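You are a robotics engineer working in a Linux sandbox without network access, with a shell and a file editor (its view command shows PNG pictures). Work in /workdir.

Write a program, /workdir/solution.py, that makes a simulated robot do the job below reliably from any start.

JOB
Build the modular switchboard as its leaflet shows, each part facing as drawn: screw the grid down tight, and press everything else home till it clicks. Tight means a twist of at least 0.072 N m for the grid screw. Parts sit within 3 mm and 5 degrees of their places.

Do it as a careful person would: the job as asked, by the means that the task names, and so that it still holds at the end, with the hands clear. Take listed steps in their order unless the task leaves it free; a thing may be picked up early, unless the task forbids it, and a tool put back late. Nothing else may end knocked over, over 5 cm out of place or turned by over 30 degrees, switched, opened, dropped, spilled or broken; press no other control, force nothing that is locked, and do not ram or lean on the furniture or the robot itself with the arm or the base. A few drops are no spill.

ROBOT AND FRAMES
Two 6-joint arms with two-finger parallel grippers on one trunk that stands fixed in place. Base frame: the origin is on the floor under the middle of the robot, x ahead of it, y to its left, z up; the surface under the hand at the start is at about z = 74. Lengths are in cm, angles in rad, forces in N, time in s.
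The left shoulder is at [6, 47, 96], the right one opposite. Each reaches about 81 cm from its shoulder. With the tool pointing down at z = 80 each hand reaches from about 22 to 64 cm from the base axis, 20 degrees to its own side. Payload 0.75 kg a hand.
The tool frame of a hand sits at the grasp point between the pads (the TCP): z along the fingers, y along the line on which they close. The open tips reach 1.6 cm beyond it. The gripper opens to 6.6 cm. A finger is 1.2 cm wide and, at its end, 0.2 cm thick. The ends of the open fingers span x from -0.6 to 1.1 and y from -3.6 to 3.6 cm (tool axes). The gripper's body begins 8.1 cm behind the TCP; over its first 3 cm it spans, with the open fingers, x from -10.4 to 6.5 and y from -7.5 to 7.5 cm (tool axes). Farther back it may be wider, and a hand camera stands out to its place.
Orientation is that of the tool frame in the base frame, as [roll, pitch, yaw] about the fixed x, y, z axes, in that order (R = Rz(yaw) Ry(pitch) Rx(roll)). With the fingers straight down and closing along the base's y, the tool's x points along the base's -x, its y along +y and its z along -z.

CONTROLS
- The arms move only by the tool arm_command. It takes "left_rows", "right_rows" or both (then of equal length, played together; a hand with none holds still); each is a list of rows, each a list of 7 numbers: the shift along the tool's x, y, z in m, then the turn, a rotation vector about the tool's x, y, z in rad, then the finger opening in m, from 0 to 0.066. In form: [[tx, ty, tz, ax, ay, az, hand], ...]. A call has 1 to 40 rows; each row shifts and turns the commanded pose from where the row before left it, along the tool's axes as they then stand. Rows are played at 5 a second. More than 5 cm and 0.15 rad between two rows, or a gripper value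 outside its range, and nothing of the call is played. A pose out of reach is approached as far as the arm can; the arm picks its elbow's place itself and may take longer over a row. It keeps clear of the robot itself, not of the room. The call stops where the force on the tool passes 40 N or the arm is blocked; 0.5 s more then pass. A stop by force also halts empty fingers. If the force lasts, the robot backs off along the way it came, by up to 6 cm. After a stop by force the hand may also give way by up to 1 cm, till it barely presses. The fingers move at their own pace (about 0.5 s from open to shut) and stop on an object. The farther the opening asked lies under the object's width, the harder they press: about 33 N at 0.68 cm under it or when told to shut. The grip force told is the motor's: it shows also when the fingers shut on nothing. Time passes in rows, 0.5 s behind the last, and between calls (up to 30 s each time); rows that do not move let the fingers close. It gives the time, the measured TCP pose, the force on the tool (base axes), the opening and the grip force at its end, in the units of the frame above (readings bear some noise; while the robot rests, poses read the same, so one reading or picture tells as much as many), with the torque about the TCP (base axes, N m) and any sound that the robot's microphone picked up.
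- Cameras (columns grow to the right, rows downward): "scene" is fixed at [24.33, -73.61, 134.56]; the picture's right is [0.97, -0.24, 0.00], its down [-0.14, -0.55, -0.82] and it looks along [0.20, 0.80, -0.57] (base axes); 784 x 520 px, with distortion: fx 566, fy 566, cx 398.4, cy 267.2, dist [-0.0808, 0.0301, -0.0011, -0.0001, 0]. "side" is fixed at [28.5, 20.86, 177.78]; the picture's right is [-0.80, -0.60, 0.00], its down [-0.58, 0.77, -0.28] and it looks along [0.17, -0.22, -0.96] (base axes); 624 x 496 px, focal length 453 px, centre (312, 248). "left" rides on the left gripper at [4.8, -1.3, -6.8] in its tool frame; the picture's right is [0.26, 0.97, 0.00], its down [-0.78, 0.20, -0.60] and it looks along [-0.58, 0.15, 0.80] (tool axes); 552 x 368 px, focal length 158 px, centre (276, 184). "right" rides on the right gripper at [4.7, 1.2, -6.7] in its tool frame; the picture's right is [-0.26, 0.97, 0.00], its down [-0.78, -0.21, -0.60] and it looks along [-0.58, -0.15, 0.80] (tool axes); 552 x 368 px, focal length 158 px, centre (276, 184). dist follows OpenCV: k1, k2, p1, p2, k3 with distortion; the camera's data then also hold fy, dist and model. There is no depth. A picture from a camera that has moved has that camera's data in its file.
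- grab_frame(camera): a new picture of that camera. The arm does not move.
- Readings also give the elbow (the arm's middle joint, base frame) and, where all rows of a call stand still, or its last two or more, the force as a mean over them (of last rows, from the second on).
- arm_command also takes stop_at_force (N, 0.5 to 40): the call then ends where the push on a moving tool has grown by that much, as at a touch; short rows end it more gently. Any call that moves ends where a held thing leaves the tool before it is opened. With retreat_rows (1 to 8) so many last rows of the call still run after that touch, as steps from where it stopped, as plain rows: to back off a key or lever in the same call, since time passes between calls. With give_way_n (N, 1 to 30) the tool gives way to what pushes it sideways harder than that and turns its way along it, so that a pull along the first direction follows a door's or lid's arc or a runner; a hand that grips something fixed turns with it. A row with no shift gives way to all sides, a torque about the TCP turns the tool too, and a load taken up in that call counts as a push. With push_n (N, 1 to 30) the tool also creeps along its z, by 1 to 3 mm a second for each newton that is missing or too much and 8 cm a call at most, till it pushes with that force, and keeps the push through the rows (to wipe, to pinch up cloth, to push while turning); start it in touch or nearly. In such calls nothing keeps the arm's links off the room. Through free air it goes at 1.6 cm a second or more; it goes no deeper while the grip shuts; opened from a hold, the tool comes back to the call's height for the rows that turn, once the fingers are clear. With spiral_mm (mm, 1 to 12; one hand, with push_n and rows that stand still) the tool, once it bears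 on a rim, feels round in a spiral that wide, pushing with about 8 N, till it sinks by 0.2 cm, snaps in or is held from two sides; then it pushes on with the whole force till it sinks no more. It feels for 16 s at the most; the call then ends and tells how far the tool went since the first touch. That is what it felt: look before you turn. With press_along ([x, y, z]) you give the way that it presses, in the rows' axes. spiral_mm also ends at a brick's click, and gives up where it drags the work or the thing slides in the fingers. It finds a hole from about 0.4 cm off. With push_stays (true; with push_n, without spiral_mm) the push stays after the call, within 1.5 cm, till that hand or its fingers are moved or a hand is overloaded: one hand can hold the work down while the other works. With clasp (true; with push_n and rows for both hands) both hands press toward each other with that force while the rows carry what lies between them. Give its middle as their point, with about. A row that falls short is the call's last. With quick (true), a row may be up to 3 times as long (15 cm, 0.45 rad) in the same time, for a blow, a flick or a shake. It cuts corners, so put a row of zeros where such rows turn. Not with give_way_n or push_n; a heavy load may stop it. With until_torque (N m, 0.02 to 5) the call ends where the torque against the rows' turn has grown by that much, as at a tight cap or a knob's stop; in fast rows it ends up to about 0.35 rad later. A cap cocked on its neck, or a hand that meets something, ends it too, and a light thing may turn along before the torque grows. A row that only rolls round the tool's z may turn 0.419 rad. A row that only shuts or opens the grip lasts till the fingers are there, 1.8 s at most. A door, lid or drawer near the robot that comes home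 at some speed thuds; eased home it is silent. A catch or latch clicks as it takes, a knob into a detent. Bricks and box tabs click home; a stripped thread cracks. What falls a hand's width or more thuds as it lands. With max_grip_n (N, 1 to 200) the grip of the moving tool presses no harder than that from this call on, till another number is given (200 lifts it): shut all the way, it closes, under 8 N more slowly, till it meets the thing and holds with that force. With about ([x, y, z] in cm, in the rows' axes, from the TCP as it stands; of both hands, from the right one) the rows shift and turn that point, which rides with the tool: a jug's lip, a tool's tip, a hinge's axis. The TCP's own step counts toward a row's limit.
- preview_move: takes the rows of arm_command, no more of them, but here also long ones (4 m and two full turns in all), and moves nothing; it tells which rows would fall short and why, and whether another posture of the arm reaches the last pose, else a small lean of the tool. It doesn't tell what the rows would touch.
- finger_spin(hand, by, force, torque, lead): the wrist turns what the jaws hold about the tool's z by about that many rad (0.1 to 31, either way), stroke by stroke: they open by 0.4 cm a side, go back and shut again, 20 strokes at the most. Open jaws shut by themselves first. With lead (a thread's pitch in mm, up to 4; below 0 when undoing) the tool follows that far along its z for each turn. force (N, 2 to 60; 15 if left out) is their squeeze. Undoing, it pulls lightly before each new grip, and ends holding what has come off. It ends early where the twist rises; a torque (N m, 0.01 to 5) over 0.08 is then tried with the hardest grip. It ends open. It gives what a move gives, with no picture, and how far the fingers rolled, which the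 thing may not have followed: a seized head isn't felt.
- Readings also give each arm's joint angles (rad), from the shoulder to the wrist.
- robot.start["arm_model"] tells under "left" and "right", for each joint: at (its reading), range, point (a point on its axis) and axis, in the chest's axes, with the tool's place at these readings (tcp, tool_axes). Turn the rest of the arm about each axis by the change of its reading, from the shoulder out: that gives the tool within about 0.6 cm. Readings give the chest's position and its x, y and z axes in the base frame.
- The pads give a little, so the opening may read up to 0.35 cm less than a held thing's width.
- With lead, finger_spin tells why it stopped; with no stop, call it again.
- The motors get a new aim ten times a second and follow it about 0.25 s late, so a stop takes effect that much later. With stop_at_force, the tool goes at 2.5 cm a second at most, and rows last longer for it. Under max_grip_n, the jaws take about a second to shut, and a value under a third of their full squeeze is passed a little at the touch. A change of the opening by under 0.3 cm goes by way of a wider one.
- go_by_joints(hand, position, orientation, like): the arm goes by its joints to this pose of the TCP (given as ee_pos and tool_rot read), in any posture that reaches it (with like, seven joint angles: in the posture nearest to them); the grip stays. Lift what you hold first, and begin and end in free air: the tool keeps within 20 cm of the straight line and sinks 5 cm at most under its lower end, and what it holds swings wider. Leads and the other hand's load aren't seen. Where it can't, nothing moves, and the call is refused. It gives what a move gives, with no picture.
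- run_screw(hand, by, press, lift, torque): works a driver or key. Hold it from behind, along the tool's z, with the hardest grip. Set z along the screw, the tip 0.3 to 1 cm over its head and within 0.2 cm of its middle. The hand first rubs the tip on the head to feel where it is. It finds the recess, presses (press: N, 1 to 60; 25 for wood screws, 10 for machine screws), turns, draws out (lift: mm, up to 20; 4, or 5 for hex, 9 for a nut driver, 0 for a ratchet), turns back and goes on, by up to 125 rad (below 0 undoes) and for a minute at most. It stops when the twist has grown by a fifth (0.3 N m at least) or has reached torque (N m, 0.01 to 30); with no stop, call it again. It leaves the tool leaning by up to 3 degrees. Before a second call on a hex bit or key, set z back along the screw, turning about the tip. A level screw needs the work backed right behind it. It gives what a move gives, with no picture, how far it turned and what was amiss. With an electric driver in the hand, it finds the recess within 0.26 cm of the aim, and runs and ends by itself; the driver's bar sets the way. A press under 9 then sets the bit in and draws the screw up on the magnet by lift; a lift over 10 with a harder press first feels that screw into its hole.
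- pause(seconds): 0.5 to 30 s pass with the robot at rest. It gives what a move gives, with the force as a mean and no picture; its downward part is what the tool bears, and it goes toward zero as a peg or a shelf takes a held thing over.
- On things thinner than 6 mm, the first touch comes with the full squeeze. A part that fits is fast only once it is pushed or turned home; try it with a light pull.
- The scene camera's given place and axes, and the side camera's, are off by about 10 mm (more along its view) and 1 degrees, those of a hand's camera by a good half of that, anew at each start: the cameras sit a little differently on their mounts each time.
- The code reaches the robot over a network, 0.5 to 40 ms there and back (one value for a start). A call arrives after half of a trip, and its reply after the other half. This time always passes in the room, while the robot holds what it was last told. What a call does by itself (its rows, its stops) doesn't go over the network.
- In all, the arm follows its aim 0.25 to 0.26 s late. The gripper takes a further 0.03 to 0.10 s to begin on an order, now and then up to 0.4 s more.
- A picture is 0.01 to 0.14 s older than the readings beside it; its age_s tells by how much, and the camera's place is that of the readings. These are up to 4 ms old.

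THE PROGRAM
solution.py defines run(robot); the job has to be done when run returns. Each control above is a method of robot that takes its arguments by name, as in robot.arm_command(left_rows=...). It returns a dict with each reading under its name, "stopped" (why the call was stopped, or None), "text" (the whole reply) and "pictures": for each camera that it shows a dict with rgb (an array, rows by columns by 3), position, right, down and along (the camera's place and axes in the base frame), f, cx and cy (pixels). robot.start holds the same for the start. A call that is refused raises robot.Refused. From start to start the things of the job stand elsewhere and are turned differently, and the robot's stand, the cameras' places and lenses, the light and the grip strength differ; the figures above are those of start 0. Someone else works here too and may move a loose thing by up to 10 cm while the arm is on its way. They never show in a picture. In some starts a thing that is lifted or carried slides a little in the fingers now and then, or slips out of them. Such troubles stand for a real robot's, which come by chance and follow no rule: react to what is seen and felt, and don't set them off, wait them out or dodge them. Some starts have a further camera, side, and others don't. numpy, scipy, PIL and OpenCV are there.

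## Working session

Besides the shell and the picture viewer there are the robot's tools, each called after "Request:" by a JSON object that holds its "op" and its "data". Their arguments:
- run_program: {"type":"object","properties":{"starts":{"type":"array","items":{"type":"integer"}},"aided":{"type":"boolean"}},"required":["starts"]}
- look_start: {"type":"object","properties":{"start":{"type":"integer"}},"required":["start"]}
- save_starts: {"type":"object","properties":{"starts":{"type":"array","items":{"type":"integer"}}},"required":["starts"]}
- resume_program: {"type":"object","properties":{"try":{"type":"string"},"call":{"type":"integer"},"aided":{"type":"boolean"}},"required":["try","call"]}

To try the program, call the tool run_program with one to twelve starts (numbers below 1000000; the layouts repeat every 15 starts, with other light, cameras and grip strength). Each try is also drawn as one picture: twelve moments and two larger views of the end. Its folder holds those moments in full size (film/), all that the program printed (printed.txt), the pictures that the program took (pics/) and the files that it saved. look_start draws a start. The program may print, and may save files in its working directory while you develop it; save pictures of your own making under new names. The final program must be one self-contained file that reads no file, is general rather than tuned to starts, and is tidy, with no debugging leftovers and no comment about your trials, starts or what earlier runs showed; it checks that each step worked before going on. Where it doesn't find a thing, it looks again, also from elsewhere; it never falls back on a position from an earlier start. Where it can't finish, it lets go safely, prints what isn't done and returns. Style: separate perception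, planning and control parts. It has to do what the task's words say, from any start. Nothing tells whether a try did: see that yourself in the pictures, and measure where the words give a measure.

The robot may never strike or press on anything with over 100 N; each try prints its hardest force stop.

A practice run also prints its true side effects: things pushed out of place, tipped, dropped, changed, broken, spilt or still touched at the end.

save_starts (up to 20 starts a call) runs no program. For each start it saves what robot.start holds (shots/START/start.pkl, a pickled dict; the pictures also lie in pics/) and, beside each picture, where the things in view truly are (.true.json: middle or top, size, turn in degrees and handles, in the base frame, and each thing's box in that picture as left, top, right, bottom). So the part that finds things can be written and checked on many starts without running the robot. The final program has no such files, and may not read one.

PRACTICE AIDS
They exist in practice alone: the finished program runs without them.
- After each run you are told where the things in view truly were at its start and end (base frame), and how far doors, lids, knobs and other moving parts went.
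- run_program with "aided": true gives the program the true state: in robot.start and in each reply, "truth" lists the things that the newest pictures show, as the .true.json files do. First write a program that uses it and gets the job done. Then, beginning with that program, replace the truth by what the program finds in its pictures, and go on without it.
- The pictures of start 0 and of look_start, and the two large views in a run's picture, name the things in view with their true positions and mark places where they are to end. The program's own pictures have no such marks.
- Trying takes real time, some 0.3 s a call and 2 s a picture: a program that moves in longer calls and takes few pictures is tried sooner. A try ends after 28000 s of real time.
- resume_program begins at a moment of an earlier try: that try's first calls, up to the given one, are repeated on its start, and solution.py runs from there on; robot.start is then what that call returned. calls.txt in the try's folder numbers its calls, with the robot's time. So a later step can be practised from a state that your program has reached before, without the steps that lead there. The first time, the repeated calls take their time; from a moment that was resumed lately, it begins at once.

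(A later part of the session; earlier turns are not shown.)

```bash
cd /workdir && cat src/c_perception.py
```

```text
# ======================================================================================
# Perception
# ======================================================================================


class Picture:
    """One picture of a hand camera, with the arm's state and the camera's pose in the work frame."""

    def __init__(self, shot, joints, opening, mount, camera):
        self.rgb = cv2.GaussianBlur(np.asarray(shot["rgb"], np.float32), (0, 0), 0.7)
        self.focal = shot["f"]
        self.middle = np.array([shot["cx"], shot["cy"]]) - 0.5
        self.size = np.array(self.rgb.shape[1::-1])
        self.joints, self.opening, self.mount, self.camera = joints, opening, mount, camera
        fingers = np.zeros(self.rgb.shape[:2], np.uint8)
        for corners in self.project(apply(self.tool, finger_corners(opening))):
            for piece in np.concatenate([corners[:-1], corners[1:]], 1):
                cv2.fillConvexPoly(fingers, cv2.convexHull(np.round(piece).astype(np.int32)), 1)
        self.fingers = cv2.dilate(fingers, np.ones((9, 9), np.uint8)) > 0

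    @property
    def eye(self):
        return self.camera[:3, 3]

    @property
    def tool(self):
        return self.camera @ inverse(self.mount)

    def project(self, points):
        local = (points - self.eye) @ self.camera[:3, :3]
        return local[..., :2] / np.maximum(local[..., 2:], 0.02) * self.focal + self.middle

    def shows(self, points):
        """Whether the points lie in the picture, and off the fingers or between them."""
        pixels, tool = self.project(points), self.tool
        inside = np.clip(pixels, 4, self.size - 5)
        between = (abs((points - tool[:3, 3]) @ tool[:3, :3]) < [4, self.opening / 2 + 0.25, 3]).all(-1)
        return (inside == pixels).all(-1) & (between | ~self.fingers[inside[..., 1].astype(int), inside[..., 0].astype(int)])

    def colours(self, pixels):
        flat = pixels.reshape(-1, 2).astype(np.float32)
        padded = np.resize(flat, (len(flat) // 1024 + 1, 1024, 2))
        values = cv2.remap(self.rgb, padded, None, cv2.INTER_LINEAR, borderMode=cv2.BORDER_REPLICATE)
        return values.reshape(-1, 3)[:len(flat)].reshape(pixels.shape[:-1] + (3,))

    def tones(self, points):
        """Logarithms of the colours at the points: lightness, red over blue, green over both."""
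        return np.log(self.colours(self.project(points)) + 8) @ np.array([[1 / 3] * 3, [1, 0, -1], [-0.5, 1, -0.5]]).T

    def mat_tone(self):
        points = lattice(np.arange(MAT_X[0] + 0.7, MAT_X[1]), np.arange(MAT_Y[0] + 0.5, MAT_Y[1]), [0])
        points = points[self.shows(points)]
        points = points[~self.blocked(points, [Thing(BOX)], 0.3)]
        tones = self.tones(points[np.argsort(length(points - self.eye))])
        tones = tones[tones[:, 1] < -0.15][:300]
        return np.median(tones, 0) if len(tones) > 10 else np.array([4.4, -0.35, 0.01])

    def blocked(self, points, things, margin=-0.03):
        hidden = np.zeros(len(points), bool)
        rays = unit(points - self.eye)
        for thing in things:
            near = ~hidden & (length(np.cross(rays, thing.pose[:3, 3] - self.eye)) < thing.shape.radius + 0.5)
            if near.any():
                hidden[near] = thing.hides(self.eye, points[near], margin)
        return hidden


@dataclass
class Fit:
    pose: np.ndarray
    information: np.ndarray
    sought: int
    found: int

    @property
    def share(self):
        return self.found / max(self.sought, 1)


def edge_points(picture, thing, others, spacing=6.0):
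    """Points along the edges of the thing that the picture should show, and the edges' normals in it."""
    edges = apply(thing.pose, thing.shape.outline(apply(inverse(thing.pose), picture.eye)))
    along = edges[:, 1] - edges[:, 0]
    sight = edges.mean(1) - picture.eye
    counts = np.minimum(length(np.cross(along, sight)) / length(sight) ** 2 * picture.focal / spacing + 0.85, 60)
    index = np.repeat(np.arange(len(edges)), counts.astype(int))
    fractions = (np.arange(len(index)) - np.searchsorted(index, index) + 0.8) / (counts.astype(int)[index] + 0.6)
    points = edges[index, 0] + fractions[:, None] * along[index]
    pixels = picture.project(points)
    tangents = unit(picture.project(points + 1e-3 * along[index]) - pixels)
    keep = picture.shows(points) & (length(points - picture.eye) < 55)
    keep[keep] = ~picture.blocked(points[keep], [thing, *others])
    return points[keep], tangents[keep, ::-1] * [-1, 1]


def nearest_edges(picture, pixels, normals, reach):
    """Where the colour changes most within reach of the pixels, along the normals, and by how much."""
    steps = np.arange(-reach - 1.5, reach + 1.6, 0.5)
    sideways = np.array([-2, -0.7, 0.7, 2])[:, None, None, None] * (normals[:, ::-1] * [-1, 1])[:, None]
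    profile = picture.colours(pixels[:, None] + steps[:, None] * normals[:, None] + sideways).mean(0)
    change = length(profile[:, 2:] - profile[:, :-2])
    before, at, after, steps = change[:, :-2], change[:, 1:-1], change[:, 2:], steps[2:-2]
    score = ((at >= before) & (at > after)) * np.sqrt(at) * np.exp(-0.5 * (steps / (0.6 * reach)) ** 2)
    best = np.arange(len(pixels)), score.argmax(1)
    bend = np.minimum(before[best] - 2 * at[best] + after[best], -1e-6)
    offsets = steps[best[1]] + np.clip(0.25 * (before[best] - after[best]) / bend, -0.5, 0.5)
    return pixels + offsets[:, None] * normals, at[best] * (score[best] > 0)


def fit_edges(sights, pose, covariance, reaches, others=()):
    """Moves a pose, within its covariance, till the edges of the things that ride on it match the pictures.

    Each sight is a picture with these things, placed relative to the pose; the others may hide them.
    """
    guess, stiffness = pose, np.linalg.inv(covariance)
    for reach in reaches:
        local, planes, depths, strengths = [], [], [], []
        for picture, things in sights:
            placed = [Thing(thing.shape, pose @ thing.pose) for thing in things]
            for thing in placed:
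                points, normals = edge_points(picture, thing, [t for t in (*placed, *others) if t is not thing])
                pixels, strength = nearest_edges(picture, picture.project(points), normals, reach)
                view = inverse(picture.camera)[:3]
                planes.append(np.c_[normals * picture.focal, ((picture.middle - pixels) * normals).sum(1)] @ view)
                depths.append(np.tile(view[2], (len(points), 1)))
                local.append(apply(inverse(pose), points))
                strengths.append(strength)
        local, planes, depths, strengths = map(np.concatenate, (local, planes, depths, strengths))
        for scale in np.maximum(reach * 0.5 ** np.arange(5), 0.2 * reach + 0.2):
            points = apply(pose, local)
            depth = np.maximum((points * depths[:, :3]).sum(1) + depths[:, 3], 0.1)
            misses = ((points * planes[:, :3]).sum(1) + planes[:, 3]) / depth
            slopes = np.c_[planes[:, :3], np.cross(points - pose[:3, 3], planes[:, :3])] / depth[:, None]
            weights = np.minimum(strengths / 8, 1) ** 2 / (1 + (misses / scale) ** 2) ** 2 / max(1, scale) ** 2
            information = slopes.T @ (slopes * weights[:, None])
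            pull = slopes.T @ (weights * misses) + stiffness @ difference(pose, guess)
            pose = nudged(pose, -np.linalg.solve(information + stiffness, pull))
    return Fit(pose, information, len(misses), int(((abs(misses) < 1) & (strengths > 3)).sum()))


class Calibration:
    """Where one arm's tool and camera truly are, learnt from pictures of its fingers and of the bench."""

    OFFSETS, SAG, ORIGIN, MOUNT = slice(0, 6), slice(6, 12), slice(12, 15), slice(15, 21)
    PRIOR = np.array([0.04, 0.02, 0.02, 0.05, 0.05, 0.05] + [0.01] * 6 + [30, 30, 0.5] + [0.7] * 3 + [0.012] * 3)
    SCATTER = spread(0.05, 0.05, 0.05, 0.003, 0.003, 0.003)

    def __init__(self, linkage, given_mount):
        self.linkage, self.given_mount = linkage, given_mount
        self.guess = np.zeros(len(self.PRIOR))
        self.guess[self.ORIGIN] = 45, 0, MAT_HEIGHT
        self.values, self.covariance = self.guess.copy(), spread(*self.PRIOR)
        self.stiffness = np.linalg.inv(self.covariance)
        self.views = []

    @property
    def mount(self):
        return nudged(self.given_mount, self.values[self.MOUNT])

    @property
    def base(self):
        """The robot's base frame in the work frame."""
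        return shift(*-self.values[self.ORIGIN])

    def error(self, q):
        return self.values[self.OFFSETS] + self.values[self.SAG] * self.linkage.weight_levers(q)

    def tool(self, q):
        return self.base @ self.linkage.pose(q + self.error(q))

    def joints(self, tools):
        """What the motors read when the tool is at these poses of the work frame."""
        true = self.linkage.joints(inverse(self.base) @ tools)
        return true - self.error(true - self.error(true))

    def camera(self, q):
        """The camera's pose, and its step for a unit change of each calibration value."""
        tool, motion = self.linkage.motion(q + self.error(q))
        camera = tool @ self.mount
        motion = lever(camera[:3, 3] - tool[:3, 3]) @ motion
        return self.base @ camera, np.hstack([motion, motion * self.linkage.weight_levers(q), -np.eye(6, 3),
                                              np.kron(np.eye(2), tool[:3, :3])])

    def learn_mount(self, mount, information):
        known = np.linalg.inv(np.linalg.inv(information + np.eye(6)) + spread(*[0.015] * 3, *[0.002] * 3))
        block_of = self.MOUNT, self.MOUNT
        self.stiffness[block_of] = np.diag(self.PRIOR[self.MOUNT] ** -2) + known
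        self.values[self.MOUNT] = self.guess[self.MOUNT] = difference(mount, self.given_mount)
        self.covariance = np.linalg.inv(self.stiffness)

    def learn_view(self, q, camera, information):
        self.views.append((q, camera, np.linalg.inv(np.linalg.inv(information + 1e-3 * np.eye(6)) + self.SCATTER)))
        if len(self.views) > 60:
            del self.views[20]
        for _ in range(4 if len(self.views) < 12 else 1):
            stiffness, pull = self.stiffness.copy(), self.stiffness @ (self.guess - self.values)
            for joints, seen, weight in self.views:
                expected, slopes = self.camera(joints)
                miss = difference(seen, expected)
                if len(self.views) > 8:
                    weight = weight / np.sqrt(1 + miss @ weight @ miss / 12)
                stiffness += slopes.T @ weight @ slopes
                pull += slopes.T @ weight @ miss
            self.covariance = np.linalg.inv(stiffness)
            self.values = self.values + self.covariance @ pull

    def doubt(self, q):
        """The covariance of the camera's pose."""
        slopes = self.camera(q)[1]
        return slopes @ self.covariance @ slopes.T + 2 * self.SCATTER


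def locate(pictures, thing, covariance, reaches, others=()):
    """Fits the pose of one thing to the pictures."""
    return fit_edges([(picture, [Thing(thing.shape)]) for picture in pictures], thing.pose, covariance, reaches, others)


def locate_camera(sights, covariance, reaches, others=()):
    """Fits the pose of the camera, the same in all the sights, to things whose places are known."""
    camera = sights[0][0].camera
    riding = [(picture, [Thing(t.shape, inverse(camera) @ t.pose) for t in things]) for picture, things in sights]
    fit = fit_edges(riding, camera, covariance, reaches, others)
    return replace(fit, pose=camera @ inverse(fit.pose) @ camera)


def place_camera(picture, covariance, things, others, load):
    """Fits the camera to near things, whose edges may lie close together or behind the load in the hand."""
    expected, best = picture.camera, None
    for x, y in ((0, 0), (0.25, 0), (-0.25, 0), (0, 0.25), (0, -0.25)):
        picture.camera = shift(x, y) @ expected
        for reaches, margin in (((6, 4, 3), 0.2), ((2, 2), 0.1)):
            held = [Thing(load.shape.grown(margin), picture.tool @ load.pose)] if load else []
            fit = locate_camera([(picture, things)], covariance, reaches, others + held)
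            picture.camera = fit.pose
        if best is None or fit.share > best.share + 0.03:
            best = fit
        if best.share > 0.92:
            break
    return best


def find_mount(pictures):
    """The camera's pose in the tool frame, from pictures of the dark fingers before a light wall."""
    given = pictures[0].mount
    offsets = lattice(*[np.linspace(-1.8, 1.8, 25)] * 3)
    contrast, sights = 0, []
    for picture in pictures:
        picture.camera = given
        picture.fingers[:] = False
        fingers = Thing(Shape(finger_edges(picture.opening, picture.eye)))
        points, normals = edge_points(picture, fingers, [], 12)
        cores = np.c_[0.3 + 0 * points[:, 0], np.sign(points[:, 1]) * (picture.opening / 2 + 0.55), 0 * points[:, 0]]
        normals *= np.sign(((picture.project(points) - picture.project(cores)) * normals).sum(1))[:, None]
        pixels = picture.project(points - offsets[:, None])
        for distance in (-5, -2, 2, 5):
            light = np.minimum(picture.colours(pixels + distance * normals).mean(-1), 130)
            contrast = contrast + np.sign(distance) * light.sum(1)
        sights.append((picture, [fingers]))
    for picture in pictures:
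        picture.camera = shift(*offsets[np.argmax(contrast)]) @ given
    return locate_camera(sights, spread(*Calibration.PRIOR[Calibration.MOUNT]), (8, 4, 2))


def find_box(picture):
    """The camera's pose in the work frame, from a picture whose camera is roughly placed over the mat."""
    cell = 0.5
    axis = np.arange(-50, 50, cell)
    points = lattice(axis, axis, [BOX_TOP - 1]).reshape(len(axis), len(axis), 3)
    rgb = picture.colours(picture.project(points)) + 10
    wood = np.clip((rgb[..., 0] - rgb[..., 2]) / (rgb[..., 0] + rgb[..., 2]) - 0.1, -0.25, 0.25) * picture.shows(points)
    near = np.arange(-18, 18.1, cell)
    candidates = []
    for yaw in np.arange(-16, 17, 4) * DEG:
        gap = (abs(apply(turn(-yaw * Z), lattice(near, near, [0]))[:, :2]) - [BOX_X, BOX_Y]).max(1)
        pattern = ((gap < 0.3) * 1.0 - 1.3 * ((gap > 0.3) & (gap < 4))).reshape(len(near), len(near))
        match = cv2.filter2D(wood, -1, pattern, borderType=cv2.BORDER_CONSTANT)
        x, y, _ = points.reshape(-1, 3)[match.argmax()]
        candidates.append((match.max(), turn(-yaw * Z) @ shift(-x, -y) @ picture.camera))
    fits = []
    for _, camera in sorted(candidates, key=lambda candidate: -candidate[0])[:4]:
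        about_box = lever(camera[:3, 3] - BOX_TOP * Z)
        covariance = about_box @ spread(2, 2, 2, 0.07, 0.07, 0.07) @ about_box.T
        for scale in (0.95, 1.0, 1.05):
            picture.camera = shift(*camera[:3, 3] * (scale - 1)) @ camera
            picture.camera = locate_camera([(picture, [Thing(BOX)])], covariance, (8, 5, 3)).pose
            fits.append(locate_camera([(picture, [Thing(BOX), Thing(BENCH)])], covariance, (6, 3, 2)))
    return max(fits, key=lambda fit: fit.found)


def colour_miss(pictures, part, others):
    """How badly the colours of the part's patches match the pictures, from 0 to 1."""
    spots = np.array(part.kind.patches)
    points, normals = apply(part.pose, spots[:, :3]), spots[:, 3:6] @ part.pose[:3, :3].T
    upright = 1 - np.maximum(normals[:, 2:], 0)
    expected, tolerance = spots[:, 6:9] - upright * [0.9, 0, 0], spots[:, 9:] + upright * [0.3, 0.1, 0.02]
    misses, weights = np.zeros(len(spots)), np.zeros(len(spots))
    for picture in pictures:
        sight = picture.eye - points
        weight = picture.shows(points) * np.maximum((unit(sight) * normals).sum(1) - 0.3, 0) * (20 / length(sight)) ** 3
        weight *= ~picture.blocked(points + 0.05 * normals, [part, *others])
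        errors = picture.tones(points) - picture.mat_tone - expected
        hand_shadow = np.interp(length(sight).mean(), [9, 18], [0.9, 0.1])
        errors[:, 0] -= np.clip(weight @ errors[:, 0] / (weight.sum() + 1e-9), -hand_shadow, 0.1)
        squares = ((errors / tolerance) ** 2).sum(1)
        misses, weights = misses + weight * squares / (squares + 4), weights + weight
    counts = np.minimum(weights, 0.5 * weights.max()) * (1 - 0.7 * upright[:, 0])
    return float(counts @ (misses / (weights + 1e-9)) / counts.sum()) if counts.any() else 1.0


def rocker_evidence(pictures, part, others):
    """The log odds that a rocker's raised end, whose walls lie in shade, is where its pose has it."""
    evidence = 0.0
    for picture in pictures:
        side = np.sign(apply(inverse(part.pose), picture.eye)[1])
        xs = np.r_[np.linspace(1.0, 1.75, 6), -np.linspace(1.0, 1.75, 6)]
        wall, top = (apply(part.pose, lattice(xs, [side * y], [z])) for y, z in ((0.9, 3.65), (0.45, 3.77)))
        foot, head, along = picture.project(apply(part.pose, [(1.4, 0, 3.5), (1.4, 0, 3.8), (0, 0, 3.5)]))
        width = abs(np.linalg.det([head - foot, unit(along - foot)]))
        if width > 0.7 and picture.shows(wall).all() and not picture.blocked(wall, others, 0.1).any():
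            shade = (picture.tones(top) - picture.tones(wall))[:, 0] @ np.sign(xs) / 6
            evidence += np.clip(50 * (width - 0.4) * shade, -12, 12)
    return evidence


def arrow_evidence(pictures, part, others):
    """The log odds that the grid's yellow arrow points the way that its pose has it."""
    evidence = 0.0
    points = apply(part.pose, lattice([-0.42, 0.42], [-0.42, 0.42], [0.5]))
    for picture in pictures:
        if picture.shows(points).all() and not picture.blocked(points, others).any():
            evidence += np.clip(15 * picture.tones(points)[:, 1] @ [1, 1, -1, -1], -12, 12)
    return evidence


FACING_SIGNS = {ROCKER: rocker_evidence, GRID: arrow_evidence}
CELL = 0.125
SURE, LIKELY = 0.7, 0.45  # the marks from which on a part counts as seen: anywhere, and where it was before


def edge_field(pictures, low, high, height, things):
    """How edges run on a level plane where the pictures agree: complex numbers at twice their normals' angle."""
    rows, columns = np.ceil(np.subtract(high, low) / CELL / 4).astype(int)
    coarse = lattice(low[0] + CELL * (4 * np.arange(rows) + 1.5), low[1] + CELL * (4 * np.arange(columns) + 1.5), [height])
    plane = np.array([[0, CELL, low[0]], [CELL, 0, low[1]], [0, 0, height], [0, 0, 1]])
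    size = 4 * columns, 4 * rows
    total, weights = np.zeros(size[::-1], np.complex64), 0.02
    for picture in pictures:
        distance = length(coarse - picture.eye)
        weight = picture.shows(coarse) * (distance < 36) * (picture.eye[2] - height) / distance * (15 / distance) ** 2
        weight[weight > 0] *= ~picture.blocked(coarse[weight > 0], things)
        if weight.max() > 0:
            lens = np.array([[picture.focal, 0, picture.middle[0]], [0, picture.focal, picture.middle[1]], Z])
            flat = cv2.warpPerspective(picture.rgb, lens @ inverse(picture.camera)[:3] @ plane, size,
                                       flags=cv2.WARP_INVERSE_MAP | cv2.INTER_LINEAR, borderMode=cv2.BORDER_REPLICATE)
            slopes = cv2.Scharr(flat, -1, 0, 1, scale=1 / 32) + 1j * cv2.Scharr(flat, -1, 1, 0, scale=1 / 32)
            squares = np.einsum("ijk,ijk->ij", slopes, slopes)
            weight = cv2.resize(np.maximum(weight, 0).reshape(rows, columns).astype(np.float32), size)
            total += squares * (weight / (abs(squares) + 60))
            weights += weight
    return total / weights


def top_outline(shape, pose):
    """The main edges of a shape as seen from above: their height, and points and directions as complex numbers."""
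    eye = apply(inverse(pose), 6 * shape.radius * Z)
    points, ways = [], []
    for start, end in shape.outline(eye):
        way = pose[:3, :3] @ (end - start)
        count = int(length(way[:2]) / 0.05)
        points += [start + (i + 0.5) / count * (end - start) for i in range(count)]
        ways += [unit(way[:2])] * count
    shown = ~shape.hides(eye, np.array(points))
    points, ways = apply(pose, points)[shown], np.array(ways)[shown]
    height = np.percentile(points[:, 2], 55, method="nearest")
    level = abs(points[:, 2] - height) < 0.3
    return round(height, 2), points[level, :2] @ [1, 1j], ways[level] @ [1, 1j]


def outline_matches(field, points, ways, sector, count):
    """The places (from the field's corner) and the yaws within the sector at which an outline lies best."""
    radius = abs(points).max()
    stride = 4 if radius > 8 else 1
    cell = stride * CELL
    field = field.reshape(len(field) // stride, stride, -1, stride).mean((1, 3))
    half = int(radius / cell) + 3
    yaws = np.linspace(0, sector, int(sector * radius / (2.5 * cell)) + 1, endpoint=False)
    best, best_yaw = np.full(field.shape, -1.0, np.float32), np.zeros(field.shape)
    for yaw in yaws:
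        spots, pattern = points * np.exp(1j * yaw) / cell, np.zeros((2 * half + 1,) * 2, np.complex64)
        np.add.at(pattern, tuple(np.round([spots.real, spots.imag]).astype(int) + half), -ways ** 2 * np.exp(2j * yaw))
        match = sum(cv2.filter2D(np.ascontiguousarray(of(field)), -1, np.ascontiguousarray(of(pattern)),
                                 borderType=cv2.BORDER_CONSTANT) for of in (np.real, np.imag)) / len(points)
        best, best_yaw = np.maximum(best, match), np.where(match > best, yaw, best_yaw)
    peaks = np.argwhere((best == cv2.dilate(best, np.ones((13, 13)))) & (best > 0.2 / stride ** 0.5))
    peaks = peaks[np.argsort(-best[tuple(peaks.T)])[:count]]
    return [(peak * cell + (cell - CELL) / 2, best_yaw[tuple(peak)]) for peak in peaks]


def resting_poses(kind, tipped):
    """The ways in which a part lies on a level plane, with the turn after which each looks the same from above."""
    if not tipped:
        return [(shift(), 2 * np.pi / kind.outlines)]
    poses = []
    for rotation, repeats in ((np.pi * X, kind.outlines), (np.pi / 2 * X, 1), (np.pi / 2 * Y, 1))[:2 + (kind.outlines == 2)]:
        corners = apply(turn(rotation), kind.shape.edges.reshape(-1, 3))
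        middle = (corners.min(0) + corners.max(0)) / 2
        poses.append((shift(-middle[0], -middle[1], -corners[:, 2].min()) @ turn(rotation), 2 * np.pi / repeats))
    return poses


def nearest_pictures(pictures, thing, count):
    points = apply(thing.pose, thing.shape.surface())
    worth = np.array([p.shows(points).mean() / length(p.eye - points.mean(0)) ** 2 for p in pictures])
    return [pictures[i] for i in np.argsort(-worth)[:count] if worth[i] > max(0.25 * worth.max(), 3e-4)]


def examine(pictures, kind, pose, others, habit=0.0):
    """Fits a part of this kind near the pose and turns it the right way round. Gives it with a mark of about 1.

    The habit is by how much another way round must look better than the given one.
    """
    pictures = nearest_pictures(pictures, Thing(kind.shape, pose), 6)
    turns = kind.turns(kind.outlines)[:kind.outlines // kind.symmetry]
    if min(colour_miss(pictures, Part(kind, pose @ t), others) for t in turns) > 0.66:
        return 0.0, None
    tilt = 0.01 if tilt_of(pose) < 0.05 else 0.1
    scale = pictures[0].focal / length(pictures[0].eye - pose[:3, 3])
    reaches = [reach for reach in (9, 6, 4) if reach < scale * (0.3 + 0.04 * kind.shape.radius)] + [3, 2]
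    covariance = spread(0.3, 0.3, 0.03 + 2 * tilt, tilt, tilt, 0.1)
    pose = locate(pictures, Thing(kind.shape, pose), covariance, reaches, others).pose
    unhidden = sum(len(edge_points(picture, Thing(kind.shape, pose), [])[0]) for picture in pictures)
    marked = []
    for t in turns:
        fit = locate(pictures, Thing(kind.shape, pose @ t), covariance / 4, [2], others)
        part = Part(kind, fit.pose)
        part.evidence = FACING_SIGNS[kind](pictures, part, others) if kind in FACING_SIGNS else 0.0
        marked.append((fit.found / max(fit.sought + 3, 0.75 * unhidden) + 0.25 - colour_miss(pictures, part, others), part))
    return max(marked, key=lambda entry: entry[0] + 0.1 * entry[1].evidence + habit * (entry is marked[0]))


def recognise(pictures, part, others):
    """Looks for a known part within a few millimetres of its pose. Gives a mark, and the part as it is seen."""
    best = 0.0, None
    for x, y in ((0, 0), (0, 0.5), (0, -0.5), (0.5, 0), (-0.5, 0)):
        mark, seen = examine(pictures, part.kind, shift(x, y) @ part.pose, others, habit=0.1)
        if mark > best[0] + 0.04:
            best = mark, seen
        if best[0] > 0.95:
            break
    return best


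def overlap(part, others):
    core = apply(part.pose, (part.shape.surface() + part.shape.surface().mean(0)) / 2)
    return any(other.distance(core).min() < 0 or part.distance(apply(other.pose, other.shape.centres)).min() < 0
               for other in others)


def can_rest(part, things):
    """Whether something bears the part, and nothing else takes up its room."""
    footprint = apply(part.pose, part.shape.surface())
    footprint[:, 2] = footprint[:, 2].min()
    return min(thing.distance(footprint).min() for thing in things) < 0.3 and not overlap(part, things)


def find_parts(pictures, kinds, areas, things, tipped=False):
    """Finds parts of these kinds, each at most as often as it is listed, that rest on the areas (low, high, z)."""
    found, fields = [], {}
    for _, group in itertools.groupby(sorted(kinds, key=lambda k: -k.shape.radius), lambda k: k.shape.radius > 2.5):
        wanted, marked, known = list(group), [], [*things, *found]
        for kind, area in itertools.product(dict.fromkeys(wanted), range(len(areas))):
            low, high, z = np.subtract(areas[area][0], 4), np.add(areas[area][1], 4), areas[area][2]
            for rest, sector in resting_poses(kind, tipped):
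                height, points, ways = top_outline(kind.shape, rest)
                if (area, height) not in fields:
                    fields[area, height] = edge_field(pictures, low, high, z + height, known)
                count = int(np.clip(np.prod(high - low) / 60, 4, 14))
                for place, yaw in outline_matches(fields[area, height], points, ways, sector, count):
                    pose = shift(*low + place, z) @ turn(yaw * Z) @ rest
                    if (place > 3).all() and (place < high - low - 3).all():
                        marked.append(examine(pictures, kind, pose, known))
        for mark, part in sorted(marked, key=lambda entry: -entry[0]):
            if mark > 0.4: part.mark = mark  #dbg
            if mark > SURE and part.kind in wanted and can_rest(part, [*things, *found]):
                wanted.remove(part.kind)
                found.append(part)
    return found


def locate_held(picture, shape, holds):
    """Fits the pose, in the tool's frame, of the part between the fingers.

    It is near one of the given holds, unless it has slid or swung. Gives the fit and the hold to expect from now on.
    """
    tool = picture.tool
    axes = np.kron(np.eye(2), tool[:3, :3]) @ lever(holds[0][:3, 3] - PAD)
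    swing = min(0.2, 1.0 / shape.radius)

    def fitted(hold, play, reaches):
        covariance = axes @ spread(play, 0.04, play, 0.02, 0.4 * play, 0.02) @ axes.T
        fit = locate([picture], Thing(shape, tool @ hold), covariance, reaches)
        return replace(fit, pose=inverse(tool) @ fit.pose)

    reaches = (6, 4, 3, 2) if shape.radius > 3 else (3, 2)
    still, hold = max(((fitted(hold, 0.08, reaches), hold) for hold in holds), key=lambda pair: pair[0].share)
    best, to_beat = still, still.share + 0.04 + 6 / max(still.sought, 1)
    for x, z, pitch in sorted(lattice([0, -0.5, 0.5], [0, 0.4], np.arange(-2, 3)), key=length):
        if to_beat > (0.9 if x or z or pitch else 1):
            break
        fit = fitted(shift(*PAD + [x, 0, z]) @ turn(pitch * swing * Y) @ shift(*-PAD) @ hold, 0.2, (7, 4, 3, 2))
        if fit.share > to_beat and fit.found > best.found:
            best, to_beat = fit, fit.share + 0.05
    return best, (hold if best is still and shape.radius < 3 else best.pose)
```

```bash
cd /workdir && cat src/d_planning.py src/e_control.py
```

```text
# ======================================================================================
# Planning
# ======================================================================================

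LEANS = lattice(*[np.linspace(-40, 40, 9) * DEG] * 2, [0])
ATTITUDES = np.array([turn(lean) @ turn(roll * Z) @ FINGERS_DOWN for lean in LEANS[length(LEANS) < 43 * DEG]
                      for roll in np.arange(-180, 180, 20) * DEG])
FINGER_GAP, SEAT_GAP = 0.9, 0.25  # how much wider than a part the fingers open: on the bench, and in the box
SKEWS = np.arange(-45, 46, 15) * DEG  # closing fingers turn a part that lies this much askew to them
RELAY_COST, SKEW_COST = 5, 12
STROKE = 5.2  # how far the wrist turns a screw in one go


class Failure(Exception):
    """A step did not work."""


def strain(arm, tools):
    """How hard it is for the arm to work finely at these tool poses; infinite where it cannot get there."""
    linkage, q = arm.linkage, arm.calibration.joints(tools)
    spare = (np.minimum(q - linkage.low, linkage.high - q) / [0.1, 0.04, 0.1, 0.1, 0.06, 0.15]).min(-1)
    bend = np.minimum(q[..., 2], (q + arm.calibration.error(q))[..., 2]) - linkage.crank
    stretch = 1 / np.sin(np.maximum(bend, 0.1) / 2)
    cost = 0.5 * np.maximum(stretch - 2, 0) ** 2 + np.maximum(2 - spare, 0) ** 2
    return np.where((spare > 1) & (bend > 0.3) & (q[..., 4] > 0.3) & (abs(q[..., 3]) < 1.6), cost, np.inf)


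def clearance(body, tools, things):
    """For each tool pose, the least room between the body (points with their margins) and the things."""
    points, margins = body
    if tools[..., 0, 0].size * len(points) > 40_000:
        return np.concatenate([clearance(body, half, things) for half in np.array_split(tools, 2)])
    placed = points @ np.swapaxes(tools[..., :3, :3], -1, -2) + tools[..., None, :3, 3]
    room = np.full(placed.shape[:-1], 5.0)
    for thing in things:
        local = apply(inverse(thing.pose), placed)
        near = ((local > thing.shape.low - 4) & (local < thing.shape.high + 4)).all(-1)
        room[near] = np.minimum(room[near], thing.shape.distance(local[near]))
    return (room - margins).min(-1)


def within_reach(arm, tool, pivot=np.zeros(3)):
    """The tool pose, leant towards the shoulder about a point of its frame as far as it takes for the arm to reach it."""
    shoulder = apply(arm.calibration.base, arm.linkage.shoulder)
    for _ in range(45):
        if length(tool[:3, 3] - tool[:3, 2] * arm.linkage.hand - shoulder) < arm.linkage.span - 1.2:
            break
        lean = DEG * unit(np.cross(shoulder - tool[:3, 3], tool[:3, 2]))
        tool = nudged(tool @ shift(*pivot), np.r_[0, 0, 0, lean]) @ shift(*-pivot)
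    return tool


def sweep(arm, start, goal, pace=1.0):
    """Tool poses, a row apart, along a straight line; the last joint turns evenly, within its range."""
    rolls = arm.calibration.joints(np.array([start, goal]))[:, 5]
    swing = unit(np.cross(start[:3, 2], goal[:3, 2])) * np.arccos(np.clip(start[:3, 2] @ goal[:3, 2], -1, 1))
    way = goal[:3, 3] - start[:3, 3]
    count = int(max(length(way) / 3.5, (np.ptp(rolls) + length(swing) + length(way[:2]) / 50) / 0.13) / pace) + 1
    poses = []
    for fraction in np.arange(1, count) / count:
        pose = within_reach(arm, nudged(start, fraction * np.r_[way, swing]))
        roll = rolls[0] + fraction * (rolls[1] - rolls[0]) - arm.calibration.joints(pose)[5]
        poses.append(pose @ turn(arm.linkage.sense * roll * Z))
    return poses + [goal]


def route(arm, goal, things):
    """The lowest free way to the goal: straight up, across, and straight down."""
    start, body = arm.tool, arm.body()
    tips = [pose[2, 3] for pose in (start, goal)]
    best, best_room = None, 0.3
    for retreat, rise in itertools.product((0, 5, 10), (0, 1.5, 3, 4.5, 6, 8, 10, 13, 16)):
        ends = [within_reach(arm, shift(z=max(min(tips) + rise - pose[2, 3], 0)) @ pose) for pose in (start, goal)]
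        stops = [ends[0], *(within_reach(arm, shift(-retreat) @ end) for end in ends if retreat), ends[1]]
        across = [pose for a, b in itertools.pairwise(stops) for pose in sweep(arm, a, b)]
        if np.isinf(strain(arm, np.array(across))).any():
            continue
        room = clearance(body, np.array([ends[0], *across]), things).min()
        if room > best_room + 0.1:
            best, best_room = sweep(arm, start, ends[0], 0.6) + across + sweep(arm, ends[1], goal, 0.5), room
        if room > 1.8:
            break
    if best is None:
        raise Failure("there is no free way for the arm")
    return best


def viewpoints(arm, target, distance, things):
    """Free tool poses from which the hand camera has the target in the open part of its picture."""
    eye = arm.calibration.mount[:3, 3]
    tools = ATTITUDES.copy()
    tools[:, :3, 3] = target - tools[:, :3, :3] @ (eye + distance * unit(Z - 0.2 * unit(eye * [1, 1, 0])))
    tools = tools[strain(arm, tools) < 2]
    return tools[clearance(arm.body(), tools, things) > 2]


def search_pattern(near):
    """Points to look at, each with the camera's distance: three rounds over the bench, outwards from a point."""
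    views = []
    for distance, offset in ((17, 0), (14, 4), (21, -3)):
        targets = lattice(np.array([-10, 2, 13]) + offset / 2, np.arange(-36, 37, 9) + offset, [2])
        targets[:, 2] += 3 * (abs(targets[:, :2]) < [BOX_X, BOX_Y]).all(1)
        views += [(target, distance) for target in targets[np.argsort(length(targets[:, :2] - near[:2]))]]
    return views


def grasps(kind):
    """Tool poses in the part's frame that hold it, and the part's width between the pads."""
    tools, widths = [], []
    for (point, heading, width), half, pitch in itertools.product(kind.grips, (0, np.pi), range(-180, 180, 6)):
        tools.append(shift(*point) @ turn((heading + half + np.pi / 2) * Z) @ turn(pitch * DEG * Y)
                     @ FINGERS_DOWN @ shift(*-PAD))
        widths.append(width)
    return np.array(tools), np.array(widths)


def posture_cost(arm, tools):
    tilt = np.arccos(np.clip(-tools[..., 2, 2], -1, 1))
    camera_high = np.maximum(tools[..., 2, 0], 0)
    cost = strain(arm, tools) + (tilt / (30 * DEG)) ** 2 + (tools[..., 2, 1] / 0.15) ** 2 + 2 * camera_high
    return np.where((tilt < 56 * DEG) & (abs(tools[..., 2, 1]) < 0.4), cost, np.inf)


def crowding_cost(arm, tools, opening, things):
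    """The cost of the hand's nearness to things while it comes straight down to the tool poses."""
    body = hand_points(min(opening, WIDEST), arm.calibration.mount)
    room = np.min([clearance(body, shift(z=rise) @ tools, things) for rise in (0, 1, 2.5, 4.5)], 0)
    return np.where(room > -0.1, (np.maximum(0.5 - room, 0) / 0.3) ** 2, np.inf)


def grasp_costs(arm, tools, openings, things):
    """What it costs to have the hand at each of the tool poses, with the fingers that far open."""
    costs = posture_cost(arm, tools)
    for opening in set(openings):
        chosen = (costs < 30) & (openings == opening)
        costs[chosen] += crowding_cost(arm, tools[chosen], opening, things)
    return np.where((costs < 30) & (openings < WIDEST), costs, np.inf)


def askew(tools, widths, skew):
    """The grasps turned about the upright through their pads, and the openings that they then need."""
    pads = tools[:, :3, :3] @ PAD + tools[:, :3, 3]
    turned = turn(skew * Z) @ tools
    turned[:, :3, 3] += pads - apply(turn(skew * Z), pads)
    return turned, (widths + 2.3 * abs(np.sin(skew))) / np.cos(skew) + FINGER_GAP


@dataclass
class Carry:
    """One way to take a part and to put it somewhere else."""
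    cost: float = np.inf
    arm: object = None
    take: np.ndarray = None  # the tool in the part's frame as the fingers close
    opening: float = 0.0
    held: np.ndarray = None  # the part in the tool's frame once they have closed
    width: float = 0.0
    goal: np.ndarray = None
    final: bool = True  # whether the goal is the part's seat, and not a place to change the grasp
    then: object = None  # the carry that is to follow

    def ends(self, pose):
        """The tool's poses wherever it takes or leaves a part that starts from this pose."""
        return [pose @ self.take, self.goal @ inverse(self.held), *(self.then.ends(self.goal) if self.then else ())]


def cheapest(carries):
    return min(carries, key=lambda carry: carry.cost, default=Carry())


def plan_direct(arms, kind, pose, goals, things, gap=FINGER_GAP, skews=(0,)):
    """The best way to move a part to one of the goals in a single grasp, which opens by the gap there."""
    tools, widths = grasps(kind)
    carries = []
    for arm, skew in itertools.product(arms, skews):
        takes, openings = askew(pose @ tools, widths, skew)
        costs = grasp_costs(arm, takes, openings, things) + SKEW_COST * abs(skew)
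        usable = np.flatnonzero(np.isfinite(costs))
        for goal in goals if len(usable) else ():
            total = costs[usable] + 1.5 * grasp_costs(arm, goal @ tools[usable], widths[usable] + gap, things)
            i = usable[total.argmin()]
            carries.append(Carry(total.min(), arm, inverse(pose) @ takes[i], openings[i], inverse(tools[i]), widths[i], goal))
    return cheapest(carries)


def free_places(kind, rests, things):
    """Poses on the mat, in these ways of resting, where the part has room all round; for a plate, the empty racks."""
    if kind.plate:
        places = np.array([shift(*place) @ t for place in RACK_PLACES for t in kind.turns(2)])
        return places[clearance((kind.shape.surface() * 0.9, 0), shift(z=0.3) @ places, things) > 0.1]
    spots = [shift(*spot) for spot in lattice(np.arange(-10.6, 18, 1.5), np.arange(-38, 38, 1.5), [0])]
    yaws = kind.turns(1 if kind.symmetry == ROUND and len(rests) == 1 else 12)
    places = (np.array(spots)[:, None] @ np.array([yaw @ rest for yaw in yaws for rest in rests])).reshape(-1, 4, 4)
    corners = kind.shape.corners() @ np.swapaxes(places[:, :3, :3], 1, 2) + places[:, None, :3, 3]
    places = places[((corners[..., 0] > MAT_X[0]) & (abs(corners[..., 1]) < MAT_Y[1])).all(1)]
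    others = [thing for thing in things if thing.shape is not BENCH]
    for points, rise in ((kind.shape.corners(), 0), (kind.shape.surface(), 0), (kind.shape.surface(), 1.5)):
        places = places[clearance((points, 0), shift(z=rise) @ places, others) > 1.0]
    return places


def plan_relay(arms, part, places, things, goals=(), skews=(0,)):
    """A carry to one of the places; where goals are given, to one from which a second carry leads to them."""
    tools, widths = grasps(part.kind)

    def ease(ends):
        costs = np.full(len(places), np.inf)
        for arm in arms:
            there = np.min([grasp_costs(arm, *end, things) for end in ends], 0)
            usable = np.argsort(there)[:min(np.isfinite(there).sum(), 80)]
            here = posture_cost(arm, places[:, None] @ tools[usable])
            costs = np.minimum(costs, (there[usable] + here).min(1, initial=np.inf))
        return costs

    rough = ease([askew(part.pose @ tools, widths, skew) for skew in skews])
    if goals:
        rough += ease([(goal @ tools, widths + SEAT_GAP) for goal in goals])
    best, tried = Carry(), 0
    while rough.min(initial=np.inf) < best.cost - 1 and tried < (10 if best.arm else 60):
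        place, tried = places[rough.argmin()], tried + 1
        rough += 1.5 * (length(places[:, :3, 3] - place[:3, 3]) < 2) * (places[:, :3, 0] @ place[:3, 0] > 0.8)
        first = plan_direct(arms, part.kind, part.pose, [place], things, skews=skews)
        if goals:
            first.then = plan_direct(arms, part.kind, place, goals, things, SEAT_GAP)
            first.cost += first.then.cost
        best = cheapest([best, first])
    return replace(best, cost=best.cost + RELAY_COST, final=False)


def plan_towards(arms, parts, seat_pose, things):
    """Of these like parts the one that is the easiest to bring to the seat, and its next carry."""
    kind = parts[0].kind
    goals = [seat_pose @ t for t in kind.turns(kind.symmetry)]

    def direct(part, around):
        return plan_direct(arms, kind, part.pose, goals, around, SEAT_GAP)

    def relay(part, around):
        return plan_relay(arms, part, free_places(kind, [shift()], around), around, goals)

    def fetch(part, around):
        """Brings nearer what no hand can take squarely, and lays on its side what lies upside down."""
        sides = [rest @ t for rest, _ in resting_poses(kind, True)[1:] for t in kind.turns(2)]
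        if tilt_of(part.pose) > 2:
            return plan_relay(arms, part, free_places(kind, sides, around), around)
        if tilt_of(part.pose) > 1 or np.isinf(plan_direct(arms, kind, part.pose, [part.pose], around).cost):
            return plan_relay(arms, part, free_places(kind, [shift()], around), around, skews=SKEWS)
        return Carry()

    best = parts[0], Carry()
    for (good_enough, way), part in itertools.product(((0, direct), (RELAY_COST + 4, relay), (99, fetch)), parts):
        if best[1].cost > good_enough:
            carry = way(part, [thing for thing in things if thing is not part])
            best = min(best, (part, carry), key=lambda plan: plan[1].cost)
    return best


def plan_carry(arms, parts, seat_pose, things, loose):
    """The next part to take, and its carry: one of these like parts, or a loose one that is in the hand's way."""
    part, carry = plan_towards(arms, parts, seat_pose, things)
    if np.isfinite(carry.cost):
        return part, carry
    movable = [other for other in loose if other not in parts and not other.kind.plate]
    part, carry = plan_towards(arms, parts, seat_pose, [thing for thing in things if thing not in movable])
    if np.isfinite(carry.cost):
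        ends = np.array(carry.ends(part.pose))
        hand = hand_points(carry.opening, carry.arm.calibration.mount)
        kept_free = [Thing(Shape(solids=block(9, 5, -12, 2, -2)), end) for end in ends]
        rooms = {other: min(clearance(hand, ends, [other]).min(), clearance((part.shape.surface(), 0.5), carry.goal, [other]))
                 for other in movable}
        for other in sorted((other for other in movable if rooms[other] < 0.5), key=rooms.get):
            around = [thing for thing in things if thing is not other]
            aside = plan_relay(arms, other, free_places(other.kind, [shift()], around + kept_free), around)
            if np.isfinite(aside.cost):
                return other, aside
    raise Failure(f"no hand can take the {part.kind.name} where it lies")


def plan_set_down(arm, things):
    """A free place near the hand where it can stand or lay down what it holds."""
    kind = arm.load.kind
    lying = [rest @ t for rest, _ in resting_poses(kind, True) for t in kind.turns(kind.outlines)]
    for rests in ([shift()], lying):
        places = free_places(kind, rests, things)
        tools = places @ inverse(arm.load.pose)
        costs = posture_cost(arm, tools) + 0.05 * length(tools[:, :3, 3] - arm.tool[:3, 3])
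        near = np.argsort(costs)[:200]
        costs = costs[near] + crowding_cost(arm, tools[near], arm.width + FINGER_GAP, things)
        if np.isfinite(costs).any():
            return places[near[costs.argmin()]]
    raise Failure(f"there is no place to put the {kind.name} down")


def plan_press(arms, part, point, things):
    """The arm, the opening and the tool's pose with which the fingertips touch the part on both sides of the point."""
    tools, widths = grasps(part.kind)
    tools, openings = part.pose @ tools, 0.5 * widths
    lowest = FINGERTIP - np.clip(5 * tools[:, 2, :1], -0.48, 0.48) * X
    tools[:, :3, 3] = point - (tools[:, :3, :3] @ lowest[..., None])[..., 0]
    costs = np.array([grasp_costs(arm, shift(z=0.2) @ tools, openings, things) for arm in arms])
    if np.isinf(costs.min()):
        raise Failure(f"no hand can press on the {part.kind.name}")
    arm, best = np.unravel_index(costs.argmin(), costs.shape)
    return arms[arm], openings[best], tools[best]


def plan_turning(arms, point):
    """The arm that can best spin its upright tool over the point, and the tool's pose at the start of a stroke."""
    options = []
    for arm in arms:
        tool = within_reach(arm, shift(*point) @ FINGERS_DOWN @ shift(z=-FINGERTIP[2]))
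        tool = shift(*point - apply(tool, FINGERTIP * Z)) @ tool
        tool = tool @ turn(-arm.linkage.sense * arm.calibration.joints(tool)[5] * Z)
        options.append((strain(arm, tool), arm, tool @ turn(-STROKE / 2 * Z)))
    cost, arm, tool = min(options, key=lambda option: option[0])
    if np.isinf(cost):
        raise Failure("no hand can stand upright over the screw")
    return arm, tool
# ======================================================================================
# Control
# ======================================================================================


def camera_pose(shot):
    pose = shift(*shot["position"])
    pose[:3, :3] = Rotation.from_matrix(np.array([shot["right"], shot["down"], shot["along"]]).T).as_matrix()
    return pose


class Arm:
    """Moves one arm in the work frame, and makes up for the sag and the friction of its soft joints."""

    SAG = np.array([0, -11.2, -7.6, -7, -2.4, 0]) / 1000
    FRICTION = np.array([2, 4.5, 4, 3.3, 3.4, 3.2]) / 1000
    LOAD_FRICTION = np.array([0, 5.7, 4, 0, 2, 0]) / 1000

    def __init__(self, robot, side, sounds):
        self.robot, self.side, self.sounds = robot, side, sounds
        self.linkage = Linkage(robot.start, side)
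        self.read(robot.start)
        mount = inverse(self.linkage.pose(self.q)) @ camera_pose(robot.start["pictures"][side])
        self.calibration = Calibration(self.linkage, mount)
        self.aim = self.q  # what the motors were last told; None where the robot has changed that by itself
        self.trim = np.zeros(6)
        self.opening = WIDEST
        self.load = None  # what the hand holds, placed in the tool's frame
        self.holds = []  # the poses in which to expect it there

    def read(self, reply):
        pose = shift(*reply[self.side + "_ee_pos"])
        pose[:3, :3] = Rotation.from_euler("xyz", reply[self.side + "_tool_rot"]).as_matrix()
        self.q = self.linkage.joints(pose)
        self.width = reply[self.side + "_width"]
        self.twist = -pose[:3, 2] @ reply[self.side + "_ft_torque"]
        self.stopped = reply.get("stopped")
        self.sounds.update((reply.get("heard") or "").replace(",", " ").split())
        self.reply, self.force = reply, np.array(reply[self.side + "_contact_force"])  #dbg
        if reply.get("heard") or self.stopped or 'out of reach' in reply['text']: report(self, '  !')  #dbg

    @property
    def tool(self):
        return self.calibration.tool(self.q)

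    @property
    def rest(self):
        """A pose on the arm's own side, out of the other arm's way."""
        return self.calibration.base @ shift(*self.linkage.shoulder + [29, 0, 10]) @ FINGERS_DOWN

    def body(self):
        """Points on the hand and on what it holds, with their margins."""
        points, margins = hand_points(max(self.width, self.opening), self.calibration.mount)
        if self.load:
            held = apply(self.load.pose, self.load.shape.surface())
            points, margins = np.r_[points, held], np.r_[margins, np.zeros(len(held))]
        return points, margins

    def aims(self, tools):
        """The aims that draw the joints through the tool poses; the first one only takes up the slack."""
        at, aims = self.q, []
        for q in self.calibration.joints(np.array(tools)):
            levers = self.linkage.weight_levers(q)
            pull = np.clip((q - at) / 0.001, -1, 1)
            lead = self.trim + self.SAG * levers + pull * (self.FRICTION + self.LOAD_FRICTION * abs(levers))
            aims += [q + lead] if aims else [at + lead, q + lead]
            at = np.where(abs(pull) < 1, at, q)
        return aims

    def play(self, steps, **options):
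        """Sends rows for these steps in the tool's axes."""
        rows = [[*np.round(np.divide(step, [100, 100, 100, 1, 1, 1]), 7).tolist(), self.opening / 100] for step in steps]
        for first in range(0, len(rows), 40):
            try:
                self.read(self.robot.arm_command(**{self.side + "_rows": rows[first:first + 40]}, **options))
            except self.robot.Refused as refusal:
                self.aim = None
                raise Failure("the robot refused a move") from refusal
            if self.stopped or "push_n" in options:
                self.aim = None
                return

    def follow(self, tools):
        """Runs through the tool poses, one in each row."""
        if self.aim is None:
            self.settle(self.tool, learn=False)
        aims, steps = self.aims(tools), []
        for before, after in itertools.pairwise(map(self.linkage.pose, [self.aim, *aims])):
            step = difference(inverse(before) @ after, shift())
            count = int(max(length(step[:3]) / 4.9, length(step[3:]) / 0.149)) + 1
            steps += [np.r_[apply(turn(-step[3:] * i / count), step[:3]), step[3:]] / count for i in range(count)]
        self.aim = aims[-1]
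        self.play(steps)
        if self.stopped:
            raise Failure("the arm was stopped on its way")

    def settle(self, goal, learn=True):
        """Goes the last millimetres to a pose, by an aim that does not build on earlier ones."""
        aim = self.aims([goal])[-1]
        pose = self.linkage.pose(aim)
        try:
            self.read(self.robot.go_by_joints(hand=self.side, position=pose[:3, 3].tolist(),
                                              orientation=Rotation.from_matrix(pose[:3, :3]).as_euler("xyz").tolist(),
                                              like=np.insert(aim, 2, 0).tolist()))
            self.aim = self.q if self.stopped else aim
        except self.robot.Refused:
            self.aim = self.q if self.aim is None else self.aim
            self.follow([goal])
        if learn and length(goal[:3, 3] - self.tool[:3, 3]) < 0.4:
            self.trim = np.clip(self.trim + 0.15 * (self.calibration.joints(goal) - self.q), -0.008, 0.008)

    def go(self, goal, pace=1.0):
        self.follow(sweep(self, self.tool, goal, pace))

    def travel(self, goal, things):
        self.follow(route(self, goal, things))
        self.settle(goal)

    def grip(self, opening, rows=3, **options):
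        self.opening = float(np.clip(opening, 0, WIDEST))
        self.play(np.zeros((rows, 6)), **options)

    def push(self, force, rows, **options):
        """Presses straight down."""
        self.play(np.zeros((rows, 6)), push_n=force, press_along=(-self.tool[2, :3]).tolist(), **options)

    def roll(self, angle, rate=0.4, **options):
        """Turns the last joint alone."""
        if self.aim is None:
            self.settle(self.tool, learn=False)
        count = int(abs(angle) / rate) + 1
        self.aim = self.aim + self.linkage.sense * angle * np.eye(6)[5]
        self.play([np.eye(6)[5] * angle / count] * count, **options)

    def picture(self):
        shot = self.robot.grab_frame(camera=self.side)["pictures"][self.side]
        return Picture(shot, self.q, self.width, self.calibration.mount, self.calibration.camera(self.q)[0])
```

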